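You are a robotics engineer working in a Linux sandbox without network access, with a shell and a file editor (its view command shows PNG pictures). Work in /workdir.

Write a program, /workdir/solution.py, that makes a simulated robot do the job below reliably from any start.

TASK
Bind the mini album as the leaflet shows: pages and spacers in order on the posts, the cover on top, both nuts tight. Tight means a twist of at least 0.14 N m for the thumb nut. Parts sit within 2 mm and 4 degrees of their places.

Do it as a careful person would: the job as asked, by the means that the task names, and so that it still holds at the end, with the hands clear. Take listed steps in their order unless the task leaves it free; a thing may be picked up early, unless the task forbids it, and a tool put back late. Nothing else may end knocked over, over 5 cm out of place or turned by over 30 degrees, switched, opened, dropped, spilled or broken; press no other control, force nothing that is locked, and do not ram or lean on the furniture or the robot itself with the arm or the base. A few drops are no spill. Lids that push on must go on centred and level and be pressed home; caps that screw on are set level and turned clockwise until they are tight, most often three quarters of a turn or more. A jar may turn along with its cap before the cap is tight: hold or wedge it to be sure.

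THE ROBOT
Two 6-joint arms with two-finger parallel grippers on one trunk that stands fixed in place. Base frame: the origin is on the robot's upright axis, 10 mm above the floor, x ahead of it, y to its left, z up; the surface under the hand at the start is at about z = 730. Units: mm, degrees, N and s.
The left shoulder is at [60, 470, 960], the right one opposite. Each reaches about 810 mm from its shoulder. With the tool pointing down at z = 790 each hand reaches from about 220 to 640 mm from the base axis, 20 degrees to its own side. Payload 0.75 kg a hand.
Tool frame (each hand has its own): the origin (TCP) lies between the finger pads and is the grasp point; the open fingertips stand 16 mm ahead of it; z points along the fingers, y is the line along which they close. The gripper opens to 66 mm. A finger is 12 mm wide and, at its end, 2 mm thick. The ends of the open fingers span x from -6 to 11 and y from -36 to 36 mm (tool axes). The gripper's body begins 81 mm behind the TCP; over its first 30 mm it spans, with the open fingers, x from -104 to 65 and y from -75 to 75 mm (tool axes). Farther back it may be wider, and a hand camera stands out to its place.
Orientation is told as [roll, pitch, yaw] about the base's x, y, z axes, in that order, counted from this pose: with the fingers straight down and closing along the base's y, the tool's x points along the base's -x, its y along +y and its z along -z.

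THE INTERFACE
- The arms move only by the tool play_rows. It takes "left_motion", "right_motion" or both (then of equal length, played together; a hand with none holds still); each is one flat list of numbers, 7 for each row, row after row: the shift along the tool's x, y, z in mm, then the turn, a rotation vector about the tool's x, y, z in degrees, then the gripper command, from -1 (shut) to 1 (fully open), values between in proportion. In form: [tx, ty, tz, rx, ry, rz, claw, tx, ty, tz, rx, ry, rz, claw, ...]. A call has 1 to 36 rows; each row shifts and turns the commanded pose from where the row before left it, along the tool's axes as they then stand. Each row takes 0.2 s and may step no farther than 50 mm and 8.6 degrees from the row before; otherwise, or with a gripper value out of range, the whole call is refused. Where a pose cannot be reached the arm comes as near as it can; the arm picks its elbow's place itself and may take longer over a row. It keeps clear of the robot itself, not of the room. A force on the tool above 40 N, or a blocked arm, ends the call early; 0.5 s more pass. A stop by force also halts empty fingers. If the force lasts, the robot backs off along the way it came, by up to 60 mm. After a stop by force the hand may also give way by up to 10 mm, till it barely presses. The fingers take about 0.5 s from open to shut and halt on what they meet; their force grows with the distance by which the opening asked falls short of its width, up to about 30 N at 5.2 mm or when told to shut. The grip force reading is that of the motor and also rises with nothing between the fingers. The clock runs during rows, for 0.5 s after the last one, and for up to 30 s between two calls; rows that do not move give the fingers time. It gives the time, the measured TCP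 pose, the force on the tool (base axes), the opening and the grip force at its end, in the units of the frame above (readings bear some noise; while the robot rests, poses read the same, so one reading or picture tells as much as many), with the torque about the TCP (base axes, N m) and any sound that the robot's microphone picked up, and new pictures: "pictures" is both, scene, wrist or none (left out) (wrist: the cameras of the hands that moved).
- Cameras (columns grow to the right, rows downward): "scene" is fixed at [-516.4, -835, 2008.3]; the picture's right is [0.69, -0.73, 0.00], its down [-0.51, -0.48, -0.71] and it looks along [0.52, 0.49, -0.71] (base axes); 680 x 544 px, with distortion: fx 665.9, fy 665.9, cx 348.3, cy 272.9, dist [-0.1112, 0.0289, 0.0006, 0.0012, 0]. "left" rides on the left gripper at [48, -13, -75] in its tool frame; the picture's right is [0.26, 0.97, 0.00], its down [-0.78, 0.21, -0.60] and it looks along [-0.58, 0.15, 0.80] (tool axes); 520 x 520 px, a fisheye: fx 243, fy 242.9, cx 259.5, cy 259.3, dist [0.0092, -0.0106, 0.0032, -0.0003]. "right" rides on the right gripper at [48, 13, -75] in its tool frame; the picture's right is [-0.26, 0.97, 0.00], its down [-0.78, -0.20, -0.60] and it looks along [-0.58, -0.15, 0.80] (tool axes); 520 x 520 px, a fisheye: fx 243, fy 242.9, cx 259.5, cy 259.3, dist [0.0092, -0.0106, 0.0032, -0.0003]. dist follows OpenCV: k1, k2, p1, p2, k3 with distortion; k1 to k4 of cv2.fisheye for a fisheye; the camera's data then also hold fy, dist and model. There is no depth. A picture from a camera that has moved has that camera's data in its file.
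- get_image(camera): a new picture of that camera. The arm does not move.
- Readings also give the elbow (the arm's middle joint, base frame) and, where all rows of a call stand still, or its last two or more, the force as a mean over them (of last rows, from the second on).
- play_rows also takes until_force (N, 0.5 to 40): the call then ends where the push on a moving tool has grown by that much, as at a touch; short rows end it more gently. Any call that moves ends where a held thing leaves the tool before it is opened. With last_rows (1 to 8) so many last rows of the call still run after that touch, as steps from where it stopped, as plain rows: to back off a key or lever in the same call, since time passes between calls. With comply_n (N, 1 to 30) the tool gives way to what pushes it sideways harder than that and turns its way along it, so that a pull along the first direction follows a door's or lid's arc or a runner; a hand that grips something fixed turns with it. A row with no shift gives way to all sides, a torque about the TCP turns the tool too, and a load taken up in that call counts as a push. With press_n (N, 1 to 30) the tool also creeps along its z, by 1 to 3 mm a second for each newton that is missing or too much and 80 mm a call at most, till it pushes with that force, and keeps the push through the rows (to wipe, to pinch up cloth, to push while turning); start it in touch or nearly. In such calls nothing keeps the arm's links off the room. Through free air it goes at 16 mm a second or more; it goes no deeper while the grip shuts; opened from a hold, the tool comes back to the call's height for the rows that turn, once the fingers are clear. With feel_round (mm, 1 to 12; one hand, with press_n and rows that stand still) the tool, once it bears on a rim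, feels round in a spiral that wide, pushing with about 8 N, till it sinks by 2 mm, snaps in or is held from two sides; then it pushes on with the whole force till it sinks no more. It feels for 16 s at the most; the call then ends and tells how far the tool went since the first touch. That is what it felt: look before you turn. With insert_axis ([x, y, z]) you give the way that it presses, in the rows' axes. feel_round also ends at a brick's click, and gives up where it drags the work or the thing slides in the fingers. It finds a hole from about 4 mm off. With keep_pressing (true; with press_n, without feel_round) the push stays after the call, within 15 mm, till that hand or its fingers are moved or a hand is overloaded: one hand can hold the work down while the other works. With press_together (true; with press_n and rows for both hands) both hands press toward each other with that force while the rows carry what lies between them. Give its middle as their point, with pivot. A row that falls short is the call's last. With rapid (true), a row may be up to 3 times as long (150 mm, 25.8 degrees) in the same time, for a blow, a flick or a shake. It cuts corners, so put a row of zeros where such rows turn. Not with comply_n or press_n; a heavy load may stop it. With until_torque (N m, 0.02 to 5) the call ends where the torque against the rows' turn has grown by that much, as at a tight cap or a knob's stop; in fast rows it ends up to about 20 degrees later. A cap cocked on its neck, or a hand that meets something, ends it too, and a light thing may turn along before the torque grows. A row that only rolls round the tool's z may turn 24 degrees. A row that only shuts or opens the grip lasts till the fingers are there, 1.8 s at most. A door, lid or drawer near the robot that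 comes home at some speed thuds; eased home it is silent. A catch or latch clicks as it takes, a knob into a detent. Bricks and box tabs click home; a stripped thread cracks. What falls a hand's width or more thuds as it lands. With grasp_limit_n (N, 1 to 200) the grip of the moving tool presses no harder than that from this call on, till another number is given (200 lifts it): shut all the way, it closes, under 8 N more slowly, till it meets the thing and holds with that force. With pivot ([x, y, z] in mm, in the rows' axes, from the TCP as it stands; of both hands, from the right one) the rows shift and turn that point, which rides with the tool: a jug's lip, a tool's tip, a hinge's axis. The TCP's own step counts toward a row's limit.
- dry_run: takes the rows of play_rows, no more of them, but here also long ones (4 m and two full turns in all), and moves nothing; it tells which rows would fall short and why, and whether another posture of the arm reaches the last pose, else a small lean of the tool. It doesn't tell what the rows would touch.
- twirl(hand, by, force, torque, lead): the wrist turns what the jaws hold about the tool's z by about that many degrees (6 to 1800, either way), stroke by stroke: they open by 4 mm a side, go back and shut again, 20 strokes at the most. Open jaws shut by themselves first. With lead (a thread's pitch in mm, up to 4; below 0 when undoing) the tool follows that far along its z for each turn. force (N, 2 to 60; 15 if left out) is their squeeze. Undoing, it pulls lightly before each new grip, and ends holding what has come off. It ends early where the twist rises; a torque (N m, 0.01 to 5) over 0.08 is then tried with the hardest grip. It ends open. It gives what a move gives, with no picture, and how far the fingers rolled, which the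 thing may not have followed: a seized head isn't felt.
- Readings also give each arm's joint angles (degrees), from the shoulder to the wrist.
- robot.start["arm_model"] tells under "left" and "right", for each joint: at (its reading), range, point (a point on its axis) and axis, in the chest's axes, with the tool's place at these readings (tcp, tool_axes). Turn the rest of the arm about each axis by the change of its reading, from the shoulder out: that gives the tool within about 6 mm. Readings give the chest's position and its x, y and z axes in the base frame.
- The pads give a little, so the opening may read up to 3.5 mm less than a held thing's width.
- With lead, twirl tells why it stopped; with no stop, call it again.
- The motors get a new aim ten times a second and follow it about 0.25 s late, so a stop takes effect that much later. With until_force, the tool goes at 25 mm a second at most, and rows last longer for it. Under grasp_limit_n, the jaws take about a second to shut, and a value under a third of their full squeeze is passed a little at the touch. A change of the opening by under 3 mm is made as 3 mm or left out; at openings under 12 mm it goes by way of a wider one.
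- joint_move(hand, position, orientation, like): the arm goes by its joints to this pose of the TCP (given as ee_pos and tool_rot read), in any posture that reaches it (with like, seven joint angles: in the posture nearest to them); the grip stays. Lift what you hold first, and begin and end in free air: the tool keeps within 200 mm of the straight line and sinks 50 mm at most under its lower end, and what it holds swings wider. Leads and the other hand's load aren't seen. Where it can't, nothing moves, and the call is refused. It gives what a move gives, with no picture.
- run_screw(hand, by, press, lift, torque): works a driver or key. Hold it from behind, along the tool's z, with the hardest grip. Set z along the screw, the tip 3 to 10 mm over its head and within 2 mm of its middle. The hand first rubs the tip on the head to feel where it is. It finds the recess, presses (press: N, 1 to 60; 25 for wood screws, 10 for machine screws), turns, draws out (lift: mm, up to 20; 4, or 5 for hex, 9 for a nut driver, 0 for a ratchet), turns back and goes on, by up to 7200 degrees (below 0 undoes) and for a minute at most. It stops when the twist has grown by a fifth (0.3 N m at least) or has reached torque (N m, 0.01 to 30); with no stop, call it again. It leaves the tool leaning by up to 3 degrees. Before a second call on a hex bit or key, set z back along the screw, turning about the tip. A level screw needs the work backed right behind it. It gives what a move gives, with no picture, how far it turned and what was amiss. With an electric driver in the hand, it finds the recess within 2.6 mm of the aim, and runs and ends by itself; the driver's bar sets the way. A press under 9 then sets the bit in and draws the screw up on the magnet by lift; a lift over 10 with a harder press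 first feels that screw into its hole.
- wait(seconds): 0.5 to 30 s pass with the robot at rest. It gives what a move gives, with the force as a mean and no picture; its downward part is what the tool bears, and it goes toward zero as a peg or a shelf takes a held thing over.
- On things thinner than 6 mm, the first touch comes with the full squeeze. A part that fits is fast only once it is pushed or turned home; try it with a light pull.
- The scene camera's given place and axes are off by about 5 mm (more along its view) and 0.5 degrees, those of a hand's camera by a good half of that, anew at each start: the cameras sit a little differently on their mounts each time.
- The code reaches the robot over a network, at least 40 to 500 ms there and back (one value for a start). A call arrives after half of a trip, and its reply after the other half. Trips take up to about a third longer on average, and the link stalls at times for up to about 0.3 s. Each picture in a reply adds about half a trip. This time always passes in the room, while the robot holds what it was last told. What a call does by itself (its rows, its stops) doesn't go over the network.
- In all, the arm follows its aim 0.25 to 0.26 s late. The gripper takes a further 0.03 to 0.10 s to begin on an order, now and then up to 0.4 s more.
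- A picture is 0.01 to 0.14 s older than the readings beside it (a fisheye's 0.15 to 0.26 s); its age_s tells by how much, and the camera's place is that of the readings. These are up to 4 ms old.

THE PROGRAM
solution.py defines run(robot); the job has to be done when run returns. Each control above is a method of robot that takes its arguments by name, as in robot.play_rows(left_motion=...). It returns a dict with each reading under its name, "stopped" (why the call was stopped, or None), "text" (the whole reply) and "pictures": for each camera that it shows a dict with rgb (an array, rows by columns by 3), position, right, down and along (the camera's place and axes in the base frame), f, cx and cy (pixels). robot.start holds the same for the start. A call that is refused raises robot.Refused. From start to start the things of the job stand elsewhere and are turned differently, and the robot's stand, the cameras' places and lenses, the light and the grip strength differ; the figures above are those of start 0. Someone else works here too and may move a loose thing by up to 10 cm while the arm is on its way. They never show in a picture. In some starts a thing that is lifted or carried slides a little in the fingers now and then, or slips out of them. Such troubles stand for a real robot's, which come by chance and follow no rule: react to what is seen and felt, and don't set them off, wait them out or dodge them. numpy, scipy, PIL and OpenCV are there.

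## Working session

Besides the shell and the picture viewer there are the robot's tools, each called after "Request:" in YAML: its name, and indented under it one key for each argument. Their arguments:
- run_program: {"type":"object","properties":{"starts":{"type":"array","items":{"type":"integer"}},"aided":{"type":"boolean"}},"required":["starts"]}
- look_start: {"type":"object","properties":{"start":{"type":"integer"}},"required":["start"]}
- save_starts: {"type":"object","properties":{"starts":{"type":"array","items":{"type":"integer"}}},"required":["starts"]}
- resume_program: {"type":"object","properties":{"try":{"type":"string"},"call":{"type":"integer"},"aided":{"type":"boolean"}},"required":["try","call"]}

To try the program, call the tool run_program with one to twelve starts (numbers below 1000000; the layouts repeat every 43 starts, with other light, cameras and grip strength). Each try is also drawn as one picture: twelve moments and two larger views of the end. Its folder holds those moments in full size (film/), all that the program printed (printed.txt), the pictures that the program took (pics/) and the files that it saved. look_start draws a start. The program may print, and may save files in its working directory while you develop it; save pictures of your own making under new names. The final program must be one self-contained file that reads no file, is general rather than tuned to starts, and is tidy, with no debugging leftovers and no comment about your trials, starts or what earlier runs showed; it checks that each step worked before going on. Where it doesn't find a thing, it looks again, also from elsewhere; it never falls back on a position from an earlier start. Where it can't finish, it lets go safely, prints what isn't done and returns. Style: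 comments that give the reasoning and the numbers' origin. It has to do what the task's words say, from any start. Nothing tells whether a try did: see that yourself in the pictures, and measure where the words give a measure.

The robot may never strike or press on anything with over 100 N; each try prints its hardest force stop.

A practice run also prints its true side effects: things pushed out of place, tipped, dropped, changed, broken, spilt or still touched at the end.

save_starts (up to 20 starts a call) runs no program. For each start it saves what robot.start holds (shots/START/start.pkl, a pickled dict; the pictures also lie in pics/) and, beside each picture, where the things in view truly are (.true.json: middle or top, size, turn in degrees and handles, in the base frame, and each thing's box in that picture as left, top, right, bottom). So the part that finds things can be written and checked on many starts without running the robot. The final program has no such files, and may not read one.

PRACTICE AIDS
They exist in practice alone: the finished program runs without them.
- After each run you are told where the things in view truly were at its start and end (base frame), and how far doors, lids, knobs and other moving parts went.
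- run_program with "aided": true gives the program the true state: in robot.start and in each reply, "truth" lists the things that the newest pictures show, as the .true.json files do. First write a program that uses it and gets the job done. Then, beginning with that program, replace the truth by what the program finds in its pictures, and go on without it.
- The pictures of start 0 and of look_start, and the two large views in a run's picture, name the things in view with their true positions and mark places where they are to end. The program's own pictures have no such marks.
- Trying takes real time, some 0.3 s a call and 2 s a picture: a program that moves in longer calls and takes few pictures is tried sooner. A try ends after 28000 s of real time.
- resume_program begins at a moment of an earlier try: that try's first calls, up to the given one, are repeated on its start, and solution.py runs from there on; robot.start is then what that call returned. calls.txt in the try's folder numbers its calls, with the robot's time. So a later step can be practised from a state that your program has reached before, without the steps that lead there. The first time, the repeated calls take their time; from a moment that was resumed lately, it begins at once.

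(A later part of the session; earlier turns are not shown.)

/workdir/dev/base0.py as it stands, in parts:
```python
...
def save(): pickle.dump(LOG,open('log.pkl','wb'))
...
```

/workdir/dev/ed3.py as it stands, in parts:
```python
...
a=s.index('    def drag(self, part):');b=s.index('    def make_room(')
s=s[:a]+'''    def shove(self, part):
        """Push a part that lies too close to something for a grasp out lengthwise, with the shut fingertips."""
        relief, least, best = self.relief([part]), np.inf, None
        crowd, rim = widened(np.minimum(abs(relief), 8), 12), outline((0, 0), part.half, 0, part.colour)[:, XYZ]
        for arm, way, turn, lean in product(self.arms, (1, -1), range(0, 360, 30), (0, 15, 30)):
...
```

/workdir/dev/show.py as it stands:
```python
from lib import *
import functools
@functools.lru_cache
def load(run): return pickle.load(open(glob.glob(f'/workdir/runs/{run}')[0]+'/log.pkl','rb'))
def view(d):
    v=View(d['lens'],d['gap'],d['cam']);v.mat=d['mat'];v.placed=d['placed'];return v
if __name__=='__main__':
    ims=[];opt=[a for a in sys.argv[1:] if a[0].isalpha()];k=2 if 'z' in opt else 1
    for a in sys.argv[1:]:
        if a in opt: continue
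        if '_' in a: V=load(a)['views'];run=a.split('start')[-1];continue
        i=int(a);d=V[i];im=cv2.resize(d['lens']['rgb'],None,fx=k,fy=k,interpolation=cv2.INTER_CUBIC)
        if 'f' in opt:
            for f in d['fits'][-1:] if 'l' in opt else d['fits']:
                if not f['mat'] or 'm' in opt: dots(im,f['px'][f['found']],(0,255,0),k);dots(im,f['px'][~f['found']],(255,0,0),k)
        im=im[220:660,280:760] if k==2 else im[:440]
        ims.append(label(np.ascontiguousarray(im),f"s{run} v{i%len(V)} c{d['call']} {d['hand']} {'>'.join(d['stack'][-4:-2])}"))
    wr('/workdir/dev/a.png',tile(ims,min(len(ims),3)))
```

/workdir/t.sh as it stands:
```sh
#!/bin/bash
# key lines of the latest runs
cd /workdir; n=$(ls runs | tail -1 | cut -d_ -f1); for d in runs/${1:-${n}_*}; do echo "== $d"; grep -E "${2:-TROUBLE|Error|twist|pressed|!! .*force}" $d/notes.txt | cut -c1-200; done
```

View /workdir/runs/068_start42/film.png

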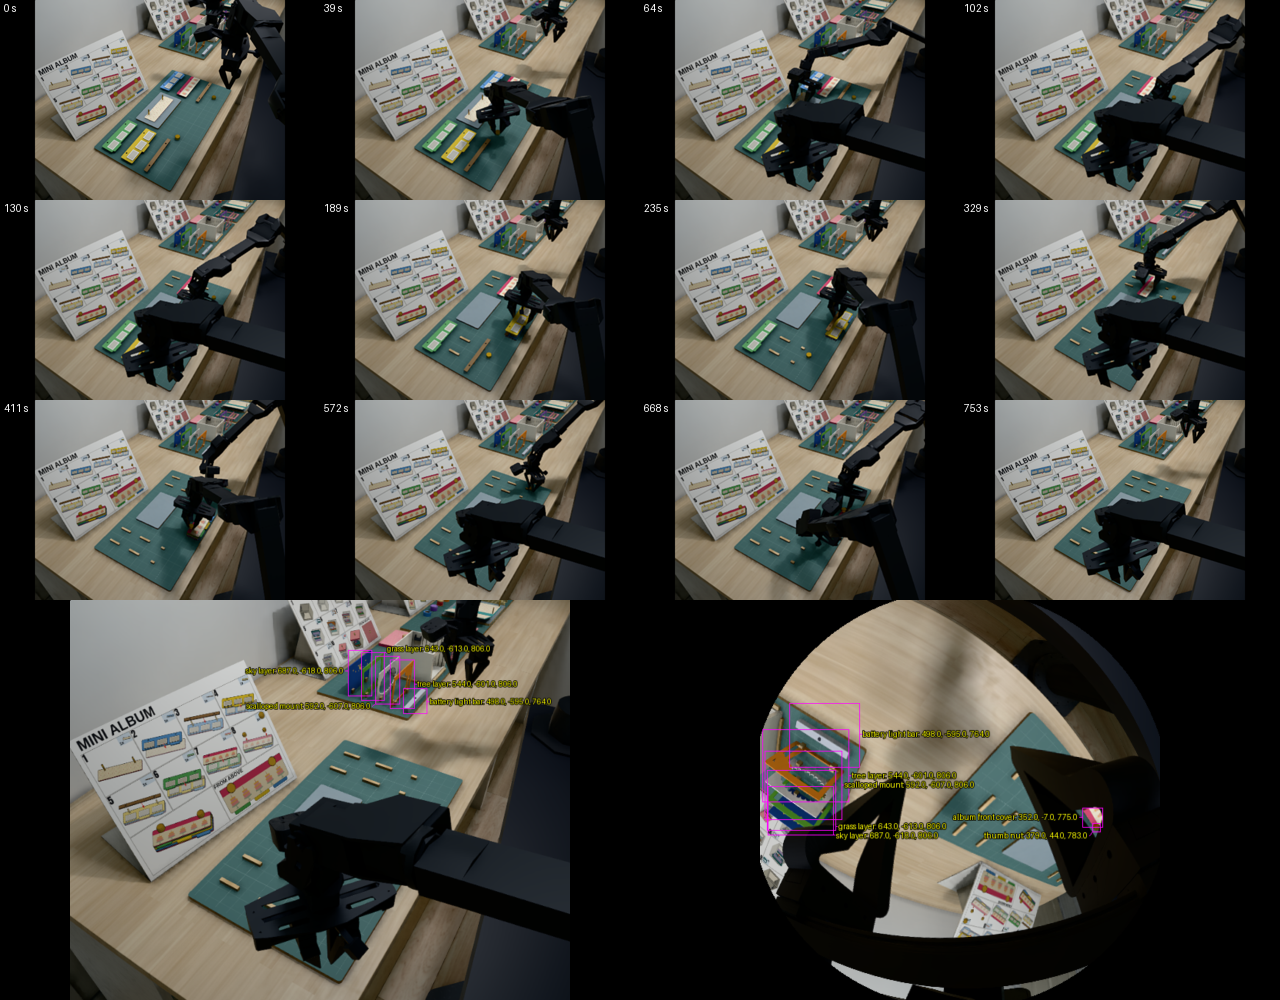

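```bash
cd /workdir && python3 -c "
from PIL import Image
fs=['runs/068_start40/pics/354_right.png','runs/068_start41/pics/402_left.png','runs/068_start42/pics/380_right.png']
im=Image.new('RGB',(1560,520))
for i,f in enumerate(fs): im.paste(Image.open(f).convert('RGB'),(520*i,0))
im.save('dev/a.png')"; grep -n "^def \|^class \|^    def " solution.py | wc -l; sed -n 1,60p solution.py
```

```text
209
"""Binds the mini album: pages and spacers in order on the posts, the cover on top, both nuts tight.

The arms' readings are some degrees off, while a hole has under a millimetre of play on its post.
So all places are taken relative to the cutting mat, whose grid the hand cameras see, and each
picture also refines a model of the arm's errors.

1. Each hand finds how its camera sits, where the mat lies, and the parts on it.
2. The back cover is laid where both hands can work upright over it.
3. Each layer is taken by its edges, measured in the fingers, threaded on and seen to lie flat.
4. Each nut is stood upright if need be, set on its post, run down and tightened, while the other
   hand holds the album still.

A step that fails raises Trouble.  The hands then let go, look anew for what may have been dropped
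or moved, and go on from there.
"""

from copy import copy
from functools import lru_cache, partial
from itertools import chain, product

import cv2
import numpy as np
from scipy.ndimage import gaussian_filter1d, map_coordinates
from scipy.optimize import linprog
from scipy.spatial.transform import Rotation

inv, norm = np.linalg.inv, np.linalg.norm
UP = np.array([0.0, 0.0, 1.0])


# ---------------------------------------------------------------- poses (4 x 4; mm, degrees)

def pose(x=0.0, y=0.0, z=0.0, turn=(0.0, 0.0, 0.0)):
    m = np.eye(4)
    m[:3, :3] = cv2.Rodrigues(np.radians(np.asarray(turn, float)))[0]
    m[:3, 3] = x, y, z
    return m


def rot_x(a):
    return pose(turn=(a, 0, 0))


def rot_y(a):
    return pose(turn=(0, a, 0))


def rot_z(a):
    return pose(turn=(0, 0, a))


def from_six(v):
    return pose(*v[:3], turn=v[3:])


def to_six(m):
    return np.r_[m[:3, 3], Rotation.from_matrix(m[:3, :3]).as_rotvec(degrees=True)]


def apply(m, points):
```

View /workdir/dev/a.png

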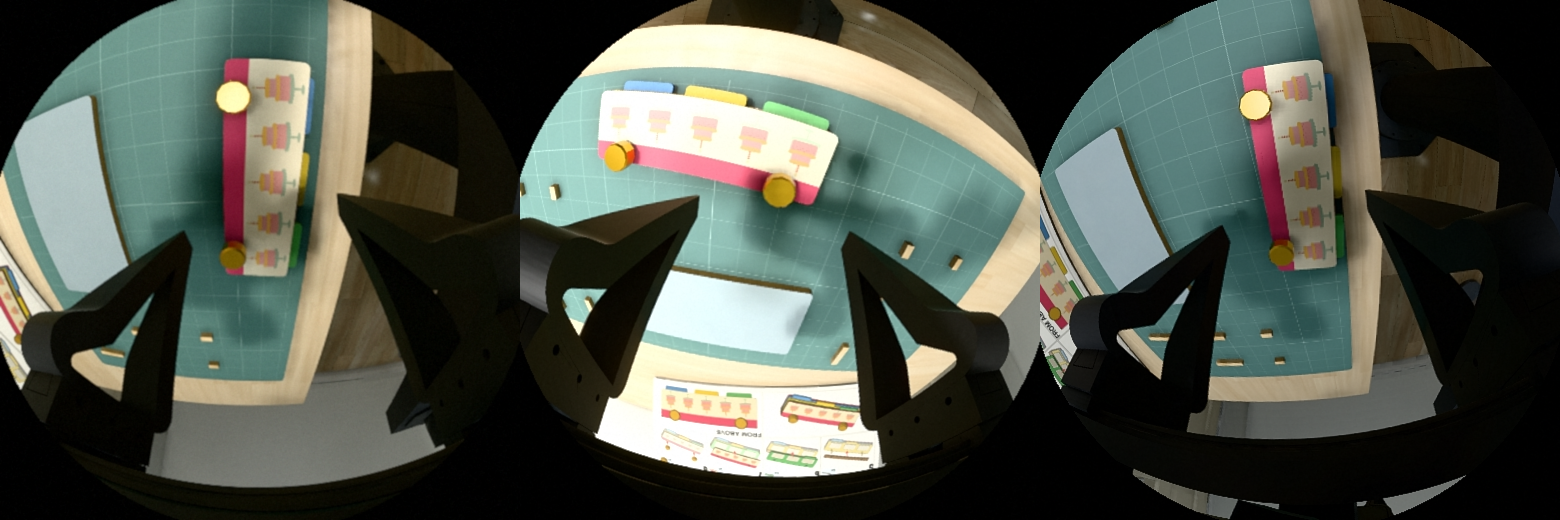

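```bash
cd /workdir && grep -n -i "TIGHT\|twist" solution.py | head -50; cat dev/cl.py; ls runs/068_start40; tail -32 runs/068_start40/calls.txt | cut -c1-260
```

```text
1:"""Binds the mini album: pages and spacers in order on the posts, the cover on top, both nuts tight.
10:4. Each nut is stood upright if need be, set on its post, run down and tightened, while the other
200:        self.tight = False
1133:    def twist(self):
1821:# It is taken right after a turn, before the pads creep and let the twist off.  A weak grip slips
1823:TWISTS = (0.26, 0.25, 0.23, 0.21, 0.19, 0.17)
1824:HOLD = 9.0                         # N on the album; that twist pushes its far end aside with 2 N
2071:        """Put a nut on the post at this arm's end and screw it tight while the other hand holds the album."""
2139:        """Run a nut down in strokes of 290 degrees till the twist rises, then tighten it."""
2145:            if arm.reply["stopped"] or arm.twist > 0.12:
2152:                if self.tighten(arm, nut):
2153:                    seat[2, 3], nut.tight = STACK_TOP, True
2156:        raise Trouble("a nut does not get tight")
2164:    def tighten(self, arm, nut):
2165:        """Turn a seated nut on in small steps, held in the middle of the pads.  Returns whether it is tight."""
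2167:        for wanted in TWISTS:
2169:            twists = [0, 0]
2170:            while len(twists) < 12 and arm.gap > NUT_WIDTH - 2.8:      # any narrower, it is leaving the pads
2172:                twists.append(arm.twist)
2173:                most = max(most, np.median(twists[-3:]))
2177:            if np.median(twists[-5:]) < 0.08:                  # not seated yet
2191:        nuts = 2 - sum(nut.tight for nut in self.nuts_on)
2193:                + [f"{nuts} of the 2 nuts not tight"] * (nuts > 0))
2207:            if not (self.nut_on(arm) and self.nut_on(arm).tight):
2220:                nut.tight = False
2286:        print("The album is bound and both nuts are tight.")
from show import *
L=load(sys.argv[1])
for i in range(int(sys.argv[2])-1,int(sys.argv[3])):
    n,k,r=L['calls'][i];h='left' if 'left_motion' in k else 'right';m=np.reshape(k[h+'_motion'],(-1,7))
    print(i+1,h[0],len(m),m[:,:6].sum(0).round(1),round(m[-1,6],2),r[h+'_ee_pos'],r[h+'_tool_rot'],r[h+'_finger_gap'],np.delete(r[h+'_joint angles'],2),r[h+'_ft_force'])
calls.txt
film
film.png
pics
printed.txt
solution.py
276 693.3 s play_rows
277 695.5 s play_rows
278 699.5 s play_rows
279 704.0 s play_rows
280 705.5 s play_rows
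281 707.5 s play_rows
282 713.3 s play_rows
283 717.4 s play_rows
284 719.7 s play_rows
285 723.2 s play_rows
286 724.9 s play_rows
287 727.9 s play_rows
288 729.5 s play_rows
289 730.9 s play_rows
290 732.0 s play_rows
291 734.7 s play_rows
292 735.9 s play_rows
293 738.5 s play_rows
294 739.8 s play_rows
295 741.1 s play_rows
296 743.0 s play_rows
297 744.2 s play_rows
298 745.3 s play_rows
299 746.5 s play_rows
300 748.0 s play_rows
301 750.3 s play_rows
302 752.4 s play_rows
303 756.6 s play_rows
304 758.7 s play_rows
305 760.8 s play_rows
306 762.4 s play_rows
307 765.7 s play_rows
```

```bash
cd /workdir && sed -n 1128,1140p solution.py; sed -n 1815,1828p solution.py; sed -n 2066,2286p solution.py; cat mk.sh; cat src/z_dev.py | head -80; ./t.sh '06[3-6]*' 'twist' | tail -40 | cut -c1-220
```

```text
    def rolled(self):
        """How far clockwise the hand stands from the middle of its range."""
        return -self.side * self.q[5]

    @property
    def twist(self):
        """The torque with which the upright hand turns clockwise."""
        return self.reply[self.hand + "_ft_torque"][2]

    def grip(self, gap, still=3, **options):
        """Open or shut the fingers to a gap in mm (with no rows of rest: during the next move)."""
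        self.claw = float(np.clip(gap / 33 - 1, -1, 1))
        self.send([], still, **options)

# ---------------------------------------------------------------- binding

# A nut drops 4.7 mm onto its post, then takes six turns of 0.75 mm down to the cover.
STACK_TOP, NUT_ENTRY, PITCH = 21.5, 4.7, 0.75
# 0.14 N m are asked for.  The reading also holds 0.03 of the wrist's own friction and as much noise.
# It is taken right after a turn, before the pads creep and let the twist off.  A weak grip slips
# short of a wide margin, so each new grasp asks for less, down to the bare 0.17.
TWISTS = (0.26, 0.25, 0.23, 0.21, 0.19, 0.17)
HOLD = 9.0                         # N on the album; that twist pushes its far end aside with 2 N


class Binder(Handler):
    """The steps of the job."""
                return nut
            self.shift(nut, self.handy_places(arm, [nut]))
        raise Trouble("a nut could not be stood upright within reach")

    def add_nut(self, arm):
        """Put a nut on the post at this arm's end and screw it tight while the other hand holds the album."""
        other, nut = arm.other, self.nut_on(arm)
        if not nut:
            nut = self.fetch_nut(arm)
            seat = (pose(-HOLE_X * arm.side, HOLE_Y, POST_TOP - NUT_ENTRY)
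                    @ rot_z(90 - 90 * arm.side + yaw_of(arm.in_hand)))
            self.thread(arm, seat, [(0, 0, 0)], (0, 0, 0), 3.3)
            self.seats[nut], arm.held = seat, None
            arm.sink(-4)                                       # takes the push off
        else:
            arm.other.park()
            arm.grip(NUT_WIDTH + 16, 0)
            arm.travel(pose(*nut.middle + UP * 30) @ rot_z(arm.bearing(nut.middle)))
        self.steady(other, nut)
        self.screw(arm, nut)
        self.release(arm)
        other.move(raised(other.tip, 35), step=12)
        other.park()

    def steady(self, arm, nut):
        """Press on the album's end, leaning out of the circle that the other hand sweeps."""
        spot, relief = self.back.pose @ pose(-66 * arm.side, -7, STACK_TOP), self.relief()

        def cost(tip):
            clearance = norm((apply(tip, hand_points(0)) - nut.middle)[hand_points(0)[:, 2] > 90, :2], axis=1).min()
            return self.effort(arm, raised(tip, 2), relief) + 3 * max(0, 135 - clearance) + tilt_of(tip) / 2

        tip = min((spot @ rot_z(90 - (90 - turn) * arm.side) @ rot_y(-lean) @ pose(-CORNER_X)
                   for turn in range(-45, 31, 5) for lean in (42, 45, 48, 51)), key=cost)
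        arm.grip(0, 0)
        arm.travel(pose(*-60 * unit(tip[:2, 0]), 70) @ tip, raised(tip, 25), picture=True)
        self.look(arm)
        arm.move(raised(tip, 3), step=8)
        arm.sink(arm.tip[2, 3] - tip[2, 3] + 1)
        arm.press(HOLD / 2)
        arm.press(HOLD)
        if arm.tip[2, 3] < tip[2, 3] - 5:
            raise Trouble("the album was not under the hand that should hold it")

    def regrasp(self, arm, nut, rolled, offset=1.0, height=4.0):
        """Open, turn the hand back to `rolled`, centre it on the nut by a picture, and shut."""
        arm.grip(NUT_WIDTH + 15, 0)
        arm.roll(rolled - arm.rolled, wait=2, picture=True)
        for _ in range(3):
            self.set_album(self.back.pose)
            view = self.look(arm)
            leeway, post = 9 if self.locate_album(view) else 15, nut.middle      # beside the post it is 12 mm off
            if not self.locate(view, nut) or norm(nut.middle - post) > leeway:
                raise Trouble("the nut is not on its post")
            self.set_album(pose(*nut.middle - post) @ self.back.pose)
            holder = apply(inv(self.back.pose) @ arm.other.tip, (CORNER_X, 0, 0))
            if (abs(holder[:2]) > self.back.half - 1).any():
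                raise Trouble("the album slid from under the hand that holds it")
            tip = pose(*nut.pose[:3, 3]) @ rot_z(yaw_of(arm.tip)) @ pose(offset, 0, height)
            high, floor = arm.tip[2, 3] - tip[2, 3], self.back.pose[2, 3] + STACK_TOP + 1
            if high > 19:
                arm.move(raised(tip, 15), step=8, picture=True)
                continue
            if arm.tip[2, 3] < floor + 0.7:                     # fingertips on the cover would drag the album round
                arm.move(raised(tip, 6), raised(tip, 1), step=4)
            elif high > 3:
                arm.move(tip, step=4)
            arm.settle(tip, 1.3, 3, above=3)
            if apart(arm.tip, tip) < 2 and arm.tip[2, 3] > floor:
                break
        self.close(arm, nut, NUT_WIDTH)

    def screw(self, arm, nut):
        """Run a nut down in strokes of 290 degrees till the twist rises, then tighten it."""
        seat, shakes = self.seats[nut], [1.0, 1.3, 1.6]
        for _ in range(16):
            if arm.claw > -1:
                self.regrasp(arm, nut, -145)
            self.stroke(arm, nut, 145, until_torque=0.1)
            if arm.reply["stopped"] or arm.twist > 0.12:
                arm.other.press(HOLD)                          # a stop takes the other hand's push off
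                if seat[2, 3] > STACK_TOP + 0.6 and shakes:    # too early: shake the cover off the post's ledge
                    self.regrasp(arm, nut, 30)
                    self.stroke(arm, nut, -145)
                    arm.other.dither(shakes.pop(0))
                    continue
                if self.tighten(arm, nut):
                    seat[2, 3], nut.tight = STACK_TOP, True
                    return
            arm.grip(NUT_WIDTH + 15, 0)
        raise Trouble("a nut does not get tight")

    def stroke(self, arm, nut, to, **options):
        """Turn the hand with the nut, and reckon how far down that takes it."""
        seat, start = self.seats[nut], arm.rolled
        arm.roll(to - start, **options)
        seat[2, 3] = max(STACK_TOP, seat[2, 3] - PITCH * (arm.rolled - start) / 360)

    def tighten(self, arm, nut):
        """Turn a seated nut on in small steps, held in the middle of the pads.  Returns whether it is tight."""
        most = 0
        for wanted in TWISTS:
            self.regrasp(arm, nut, -60, -PAD_X, 2.8)
            twists = [0, 0]
            while len(twists) < 12 and arm.gap > NUT_WIDTH - 2.8:      # any narrower, it is leaving the pads
                arm.roll(5)
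                twists.append(arm.twist)
                most = max(most, np.median(twists[-3:]))
                if most >= wanted:
                    arm.roll(12)                               # a little more, against the readings' noise
                    return True
            if np.median(twists[-5:]) < 0.08:                  # not seated yet
                break
        return False


# ---------------------------------------------------------------- the whole job

ATTEMPTS = 8                       # troubles in a row, with nothing gained, before giving up


class Job(Binder):
    """The steps in their order, taken up again after a trouble."""

    def undone(self):
        nuts = 2 - sum(nut.tight for nut in self.nuts_on)
        return ([f"the {part.name} is not on the posts" for part in self.parts if part not in self.seats]
                + [f"{nuts} of the 2 nuts not tight"] * (nuts > 0))

    def work(self):
        if len(self.layers) == 1 and not (self.sites and self.covers_album(self.parts[1])):
            self.lay_back_cover()
        for part in self.parts:
            if part not in self.seats:
                if not self.covers_album(part):
                    if part in self.spacers and self.setbacks < ATTEMPTS / 2:
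                        self.gather_nuts()
                    self.return_album()
                self.add_layer(part)
                self.setbacks = 0
        for arm in self.arms:
            if not (self.nut_on(arm) and self.nut_on(arm).tight):
                self.return_album()
                self.add_nut(arm)
                self.setbacks = 0
        self.check_album()

    def check_album(self):
        """See the album, and each nut that should be on it."""
        views = [self.search_album()]
        for nut in self.nuts_on:
            place = nut.pose
            if not any(self.locate(view, nut) and apart(nut.pose, place) < 4
                       for view in chain(views, self.close_views(nut.middle, 50, (45, -45)))):
                nut.tight = False
                del self.seats[nut]
                raise Trouble("a nut is not on its post")

    def let_go(self):
        """Free both hands and lift them.  What is still held goes back to where it was taken."""
        for arm in self.arms:
            if arm.held and arm.gap < arm.held_gap - 5:
                lost, arm.held = arm.held, None
                lost.pose = levelled(lost.pose, height_at(self.relief([lost]), lost.pose[:3, 3]))
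            if not arm.held:
                if arm.claw < -0.9:                            # even shut fingers may have caught a post
                    arm.grip(arm.gap + 12)
                if lift_for(arm.tip) > 1:
                    arm.move(raised(arm.tip, lift_for(arm.tip)), step=15)
        for arm in self.arms:
            if arm.held:
                arm.other.park()
                try:
                    if apart(arm.tip, arm.taken_at) > 10:
                        arm.travel(raised(arm.taken_at, 25), step=25)
                    arm.move(raised(arm.taken_at, 2), step=8, free=False)
                finally:
                    self.release(arm)

    def recover(self):
        """Look anew for what the next step needs."""
        self.let_go()
        due = self.sites and next((part for part in self.parts if part not in self.seats), None)
        view = due and self.search(due)
        if due and self.covers_album(due):
            self.look_under(due, view)
        elif len(self.layers) == 1:
            self.search(self.back)
        else:
            self.check_album()
        if len(self.nuts) < 2:
            self.search_nuts()


def run(robot):
    job, surveyed, trouble = Job(robot), False, None
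    for _ in range(5 * ATTEMPTS):
        try:
            if surveyed:
                job.recover()
            else:
                job.survey()
            surveyed = True
            job.work()
            trouble = None
            break
        except (Trouble, robot.Refused) as error:
            trouble, job.setbacks = error, job.setbacks + 1
            if job.setbacks == ATTEMPTS:
                break
            print(f"Trying again: {error}.")
    try:
        job.let_go()
        for arm in job.arms:
            arm.park()
    except (Trouble, robot.Refused) as error:
        print(f"The hands could not be drawn back: {error}.")
    if trouble:
        print("Not done:", "; ".join(job.undone() + [str(trouble)]) + ".")
    else:
        print("The album is bound and both nuts are tight.")
#!/bin/bash
# usage: mk.sh [extra files]  -> dev build ; mk.sh final
cd /workdir
if [ "$1" = final ]; then cat src/[a-y]*.py | grep -v '^ *note(' > solution.py; else cat src/[a-y]*.py "$@" src/z_dev.py > solution.py; fi
python -m py_compile solution.py


# ======== DEV OVERLAY
import pickle, sys, time, traceback
np.set_printoptions(suppress=True, precision=2, linewidth=220)
VIEWS, CALLS, NOTES = [], [], []
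def note(*a, keep=None):
    if keep: keep[0].trace, keep[0].found = keep[1:]; return
    NOTES.append(f"[c{len(CALLS)} v{len(VIEWS)-1}] " + " ".join(f"{x:.2f}" if isinstance(x, (float, np.floating)) else str(x) for x in a))
class Spy:
    def __init__(s, r): s._r = r; s.start = r.start; s.Refused = r.Refused; s.last = r.start
    def __getattr__(s, n):
        f = getattr(s._r, n)
        def g(**k):
            r = f(**k); s.last = r
            CALLS.append((n, k, {a: b for a, b in r.items() if a != 'pictures'}))
            odd = [x for x in r if not x.startswith(('left_', 'right_', 'chest', 'left joints', 'right joints')) and x not in ('time', 'stopped', 'text', 'pictures', 'truth', 'taken')]
            if r.get('stopped') or odd: note('   !!', n, r.get('stopped'), {x: r[x] for x in odd})
            return r
        return g
_picture = Arm.picture
def picture(self):
    v = _picture(self); f = sys._getframe(1); st = []
    while f and f.f_code.co_name != 'run': st.append(f.f_code.co_name); f = f.f_back
    v.info = dict(hand=self.hand, call=len(CALLS), stack=st[::-1], q=self.q.copy(), guess=self.tip, truth=getattr(self.robot, 'last', {}).get('truth'))
    v.fits = []
    if len(VIEWS) > 12: VIEWS[-12] = slim(VIEWS[-12])
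    VIEWS.append(v); return v
Arm.picture = picture
_fit = Fit.__init__
def fit_init(self, view, seen, shape, *a, **k):
    _fit(self, view, seen, shape, *a, **k)
    if hasattr(view, 'fits') and hasattr(self, 'trace') and shape is not MAT_RIMS: view.fits.append(dict(px=self.trace.pixels.astype(np.float32), found=self.found, share=self.share, seen=self.seen, mat=shape is MAT_SHAPE))
Fit.__init__ = fit_init
def slim(v):
    if isinstance(v, dict): return v
    return dict(v.info, lens=v.lens, gap=v.gap, cam=v.hand, mat=v.mat, fits=v.fits, placed=getattr(v, 'placed', None))
SNAPS = {}
def snap(s):
    things = s.parts + s.nuts
    SNAPS[len(CALLS)] = pickle.dumps(dict(
        arms=[{k: (things.index(v) if k == 'held' and v is not None else v) for k, v in a.__dict__.items() if k not in ('robot', 'reply', 'other')} for a in s.arms],
        things=[{k: v for k, v in t.__dict__.items() if k not in ('shape', 'bodies', 'views')} for t in things],
        seats={things.index(t): v for t, v in s.seats.items()}, sites=s.sites))
def restore(s, blob):
    d = pickle.loads(blob); s.nuts = [Nut(np.zeros(3)) for _ in d['things'][7:]]; things = s.parts + s.nuts
    for t, x in zip(things, d['things']): t.__dict__.update(x)
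    for a, x in zip(s.arms, d['arms']): a.__dict__.update(x); a.held = None if a.held is None else things[a.held]
    s.seats = {things[k]: v for k, v in d['seats'].items()}
    s.leaflet = s.arms[1].leaflet = s.arms[0].leaflet
    s.sites = d.get('sites', [s.back.pose[:3, 3].copy()])
    return s
def snapped(name):
    f = getattr(Binder, name, None)
    def g(s, *a, **k):
        snap(s); note('#', name); r = f(s, *a, **k); snap(s); return r
    if f: setattr(Binder, name, g)
for _n in ('lay_back_cover', 'add_layer', 'add_nut', 'screw', 'tighten', 'thread', 'rake', 'gather_nuts'): snapped(_n)
_run = run
def run(robot):
    t = time.process_time()
    try: _run(Spy(robot))
    except BaseException: note(traceback.format_exc()); print(traceback.format_exc()[-600:])
    finally:
        note('cpu', time.process_time() - t)
        open('notes.txt', 'w').write('\n'.join(NOTES) + '\n')
        pickle.dump(dict(views=[slim(v) for v in VIEWS], calls=CALLS, snaps=SNAPS), open('log.pkl', 'wb'))
== runs/063_start38
== runs/064_start8
== runs/065_start11
[c286 v115]    twist [0.21, 0.18, 0.24, 0.21, 0.2, 0.23, 0.12, 0.15, 0.11, 0.1] 18.80
[c298 v116]    twist [0.1, 0.14, 0.26, 0.17, 0.24, 0.19, 0.24, 0.21, 0.17, 0.19] 19.10
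[c301 v117]    twist [0.18] 19.10 ok
[c364 v136]    twist [0.22, 0.24, 0.35, 0.31] 17.80 ok
== runs/065_start17
[c364 v139]    twist [0.1, 0.19, 0.18, 0.22, 0.27, 0.24, 0.2, 0.3, 0.26] 18.20 ok
[c427 v157]    twist [0.06, 0.11, 0.24, 0.11, 0.26, 0.15, 0.28] 18.50 ok
== runs/065_start22
== runs/065_start33
== runs/065_start38
== runs/065_start5
[c298 v121]    twist [0.13, 0.13, 0.13, 0.14, 0.18, 0.18, 0.13, 0.2, 0.23, 0.22] 18.80
[c303 v122]    twist [0.22, 0.29, 0.28] 18.90 ok
[c379 v141]    twist [0.13, 0.12, 0.12, 0.15, 0.21, 0.17, 0.17, 0.18, 0.11, 0.07] 19.10
[c393 v142]    twist [0.12, 0.12, 0.06, 0.12, 0.18, 0.21, 0.24, 0.25, 0.24, 0.25] 18.90 ok
== runs/066_start19
[c281 v116]    twist [0.15, 0.18, 0.21, 0.24, 0.23, 0.25, 0.22, 0.28, 0.3] 18.60 ok
[c371 v142]    twist [0.18, 0.21, 0.2, 0.24, 0.25, 0.19, 0.22, 0.24, 0.24, 0.19] 18.80
[c385 v143]    twist [0.14, 0.2, 0.15, 0.1, 0.17, 0.2, 0.24, 0.4, 0.39] 17.90 ok
== runs/066_start22
== runs/066_start33
[c337 v123]    twist [0.19, 0.18, 0.23, 0.25, 0.23, 0.27, 0.28] 18.40 ok
[c408 v142]    twist [0.23, 0.26, 0.19, 0.28] 18.20 ok
== runs/066_start34
== runs/066_start39
[c300 v128]    twist [0.13, 0.2, 0.19, 0.2, 0.25, 0.26, 0.22, 0.23, 0.28, 0.23] 18.60
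[c303 v129]    twist [0.24] 18.60 ok
[c397 v163]    twist [0.23, 0.24, 0.21, 0.28, 0.27] 18.20 ok
== runs/066_start9
[c283 v118]    twist [0.15, 0.15, 0.21, 0.18, 0.25, 0.2, 0.16, 0.13, 0.06, 0.15] 18.90
[c290 v119]    twist [0.11, 0.21, 0.19, 0.27, 0.27] 18.50 ok
[c370 v144]    twist [0.21, 0.24, 0.25, 0.24, 0.19, 0.17, 0.11, 0.12, 0.03, -0.05] 18.50
[c380 v145]    twist [0.0, 0.1, 0.18, 0.25, 0.26] 17.80 ok
```

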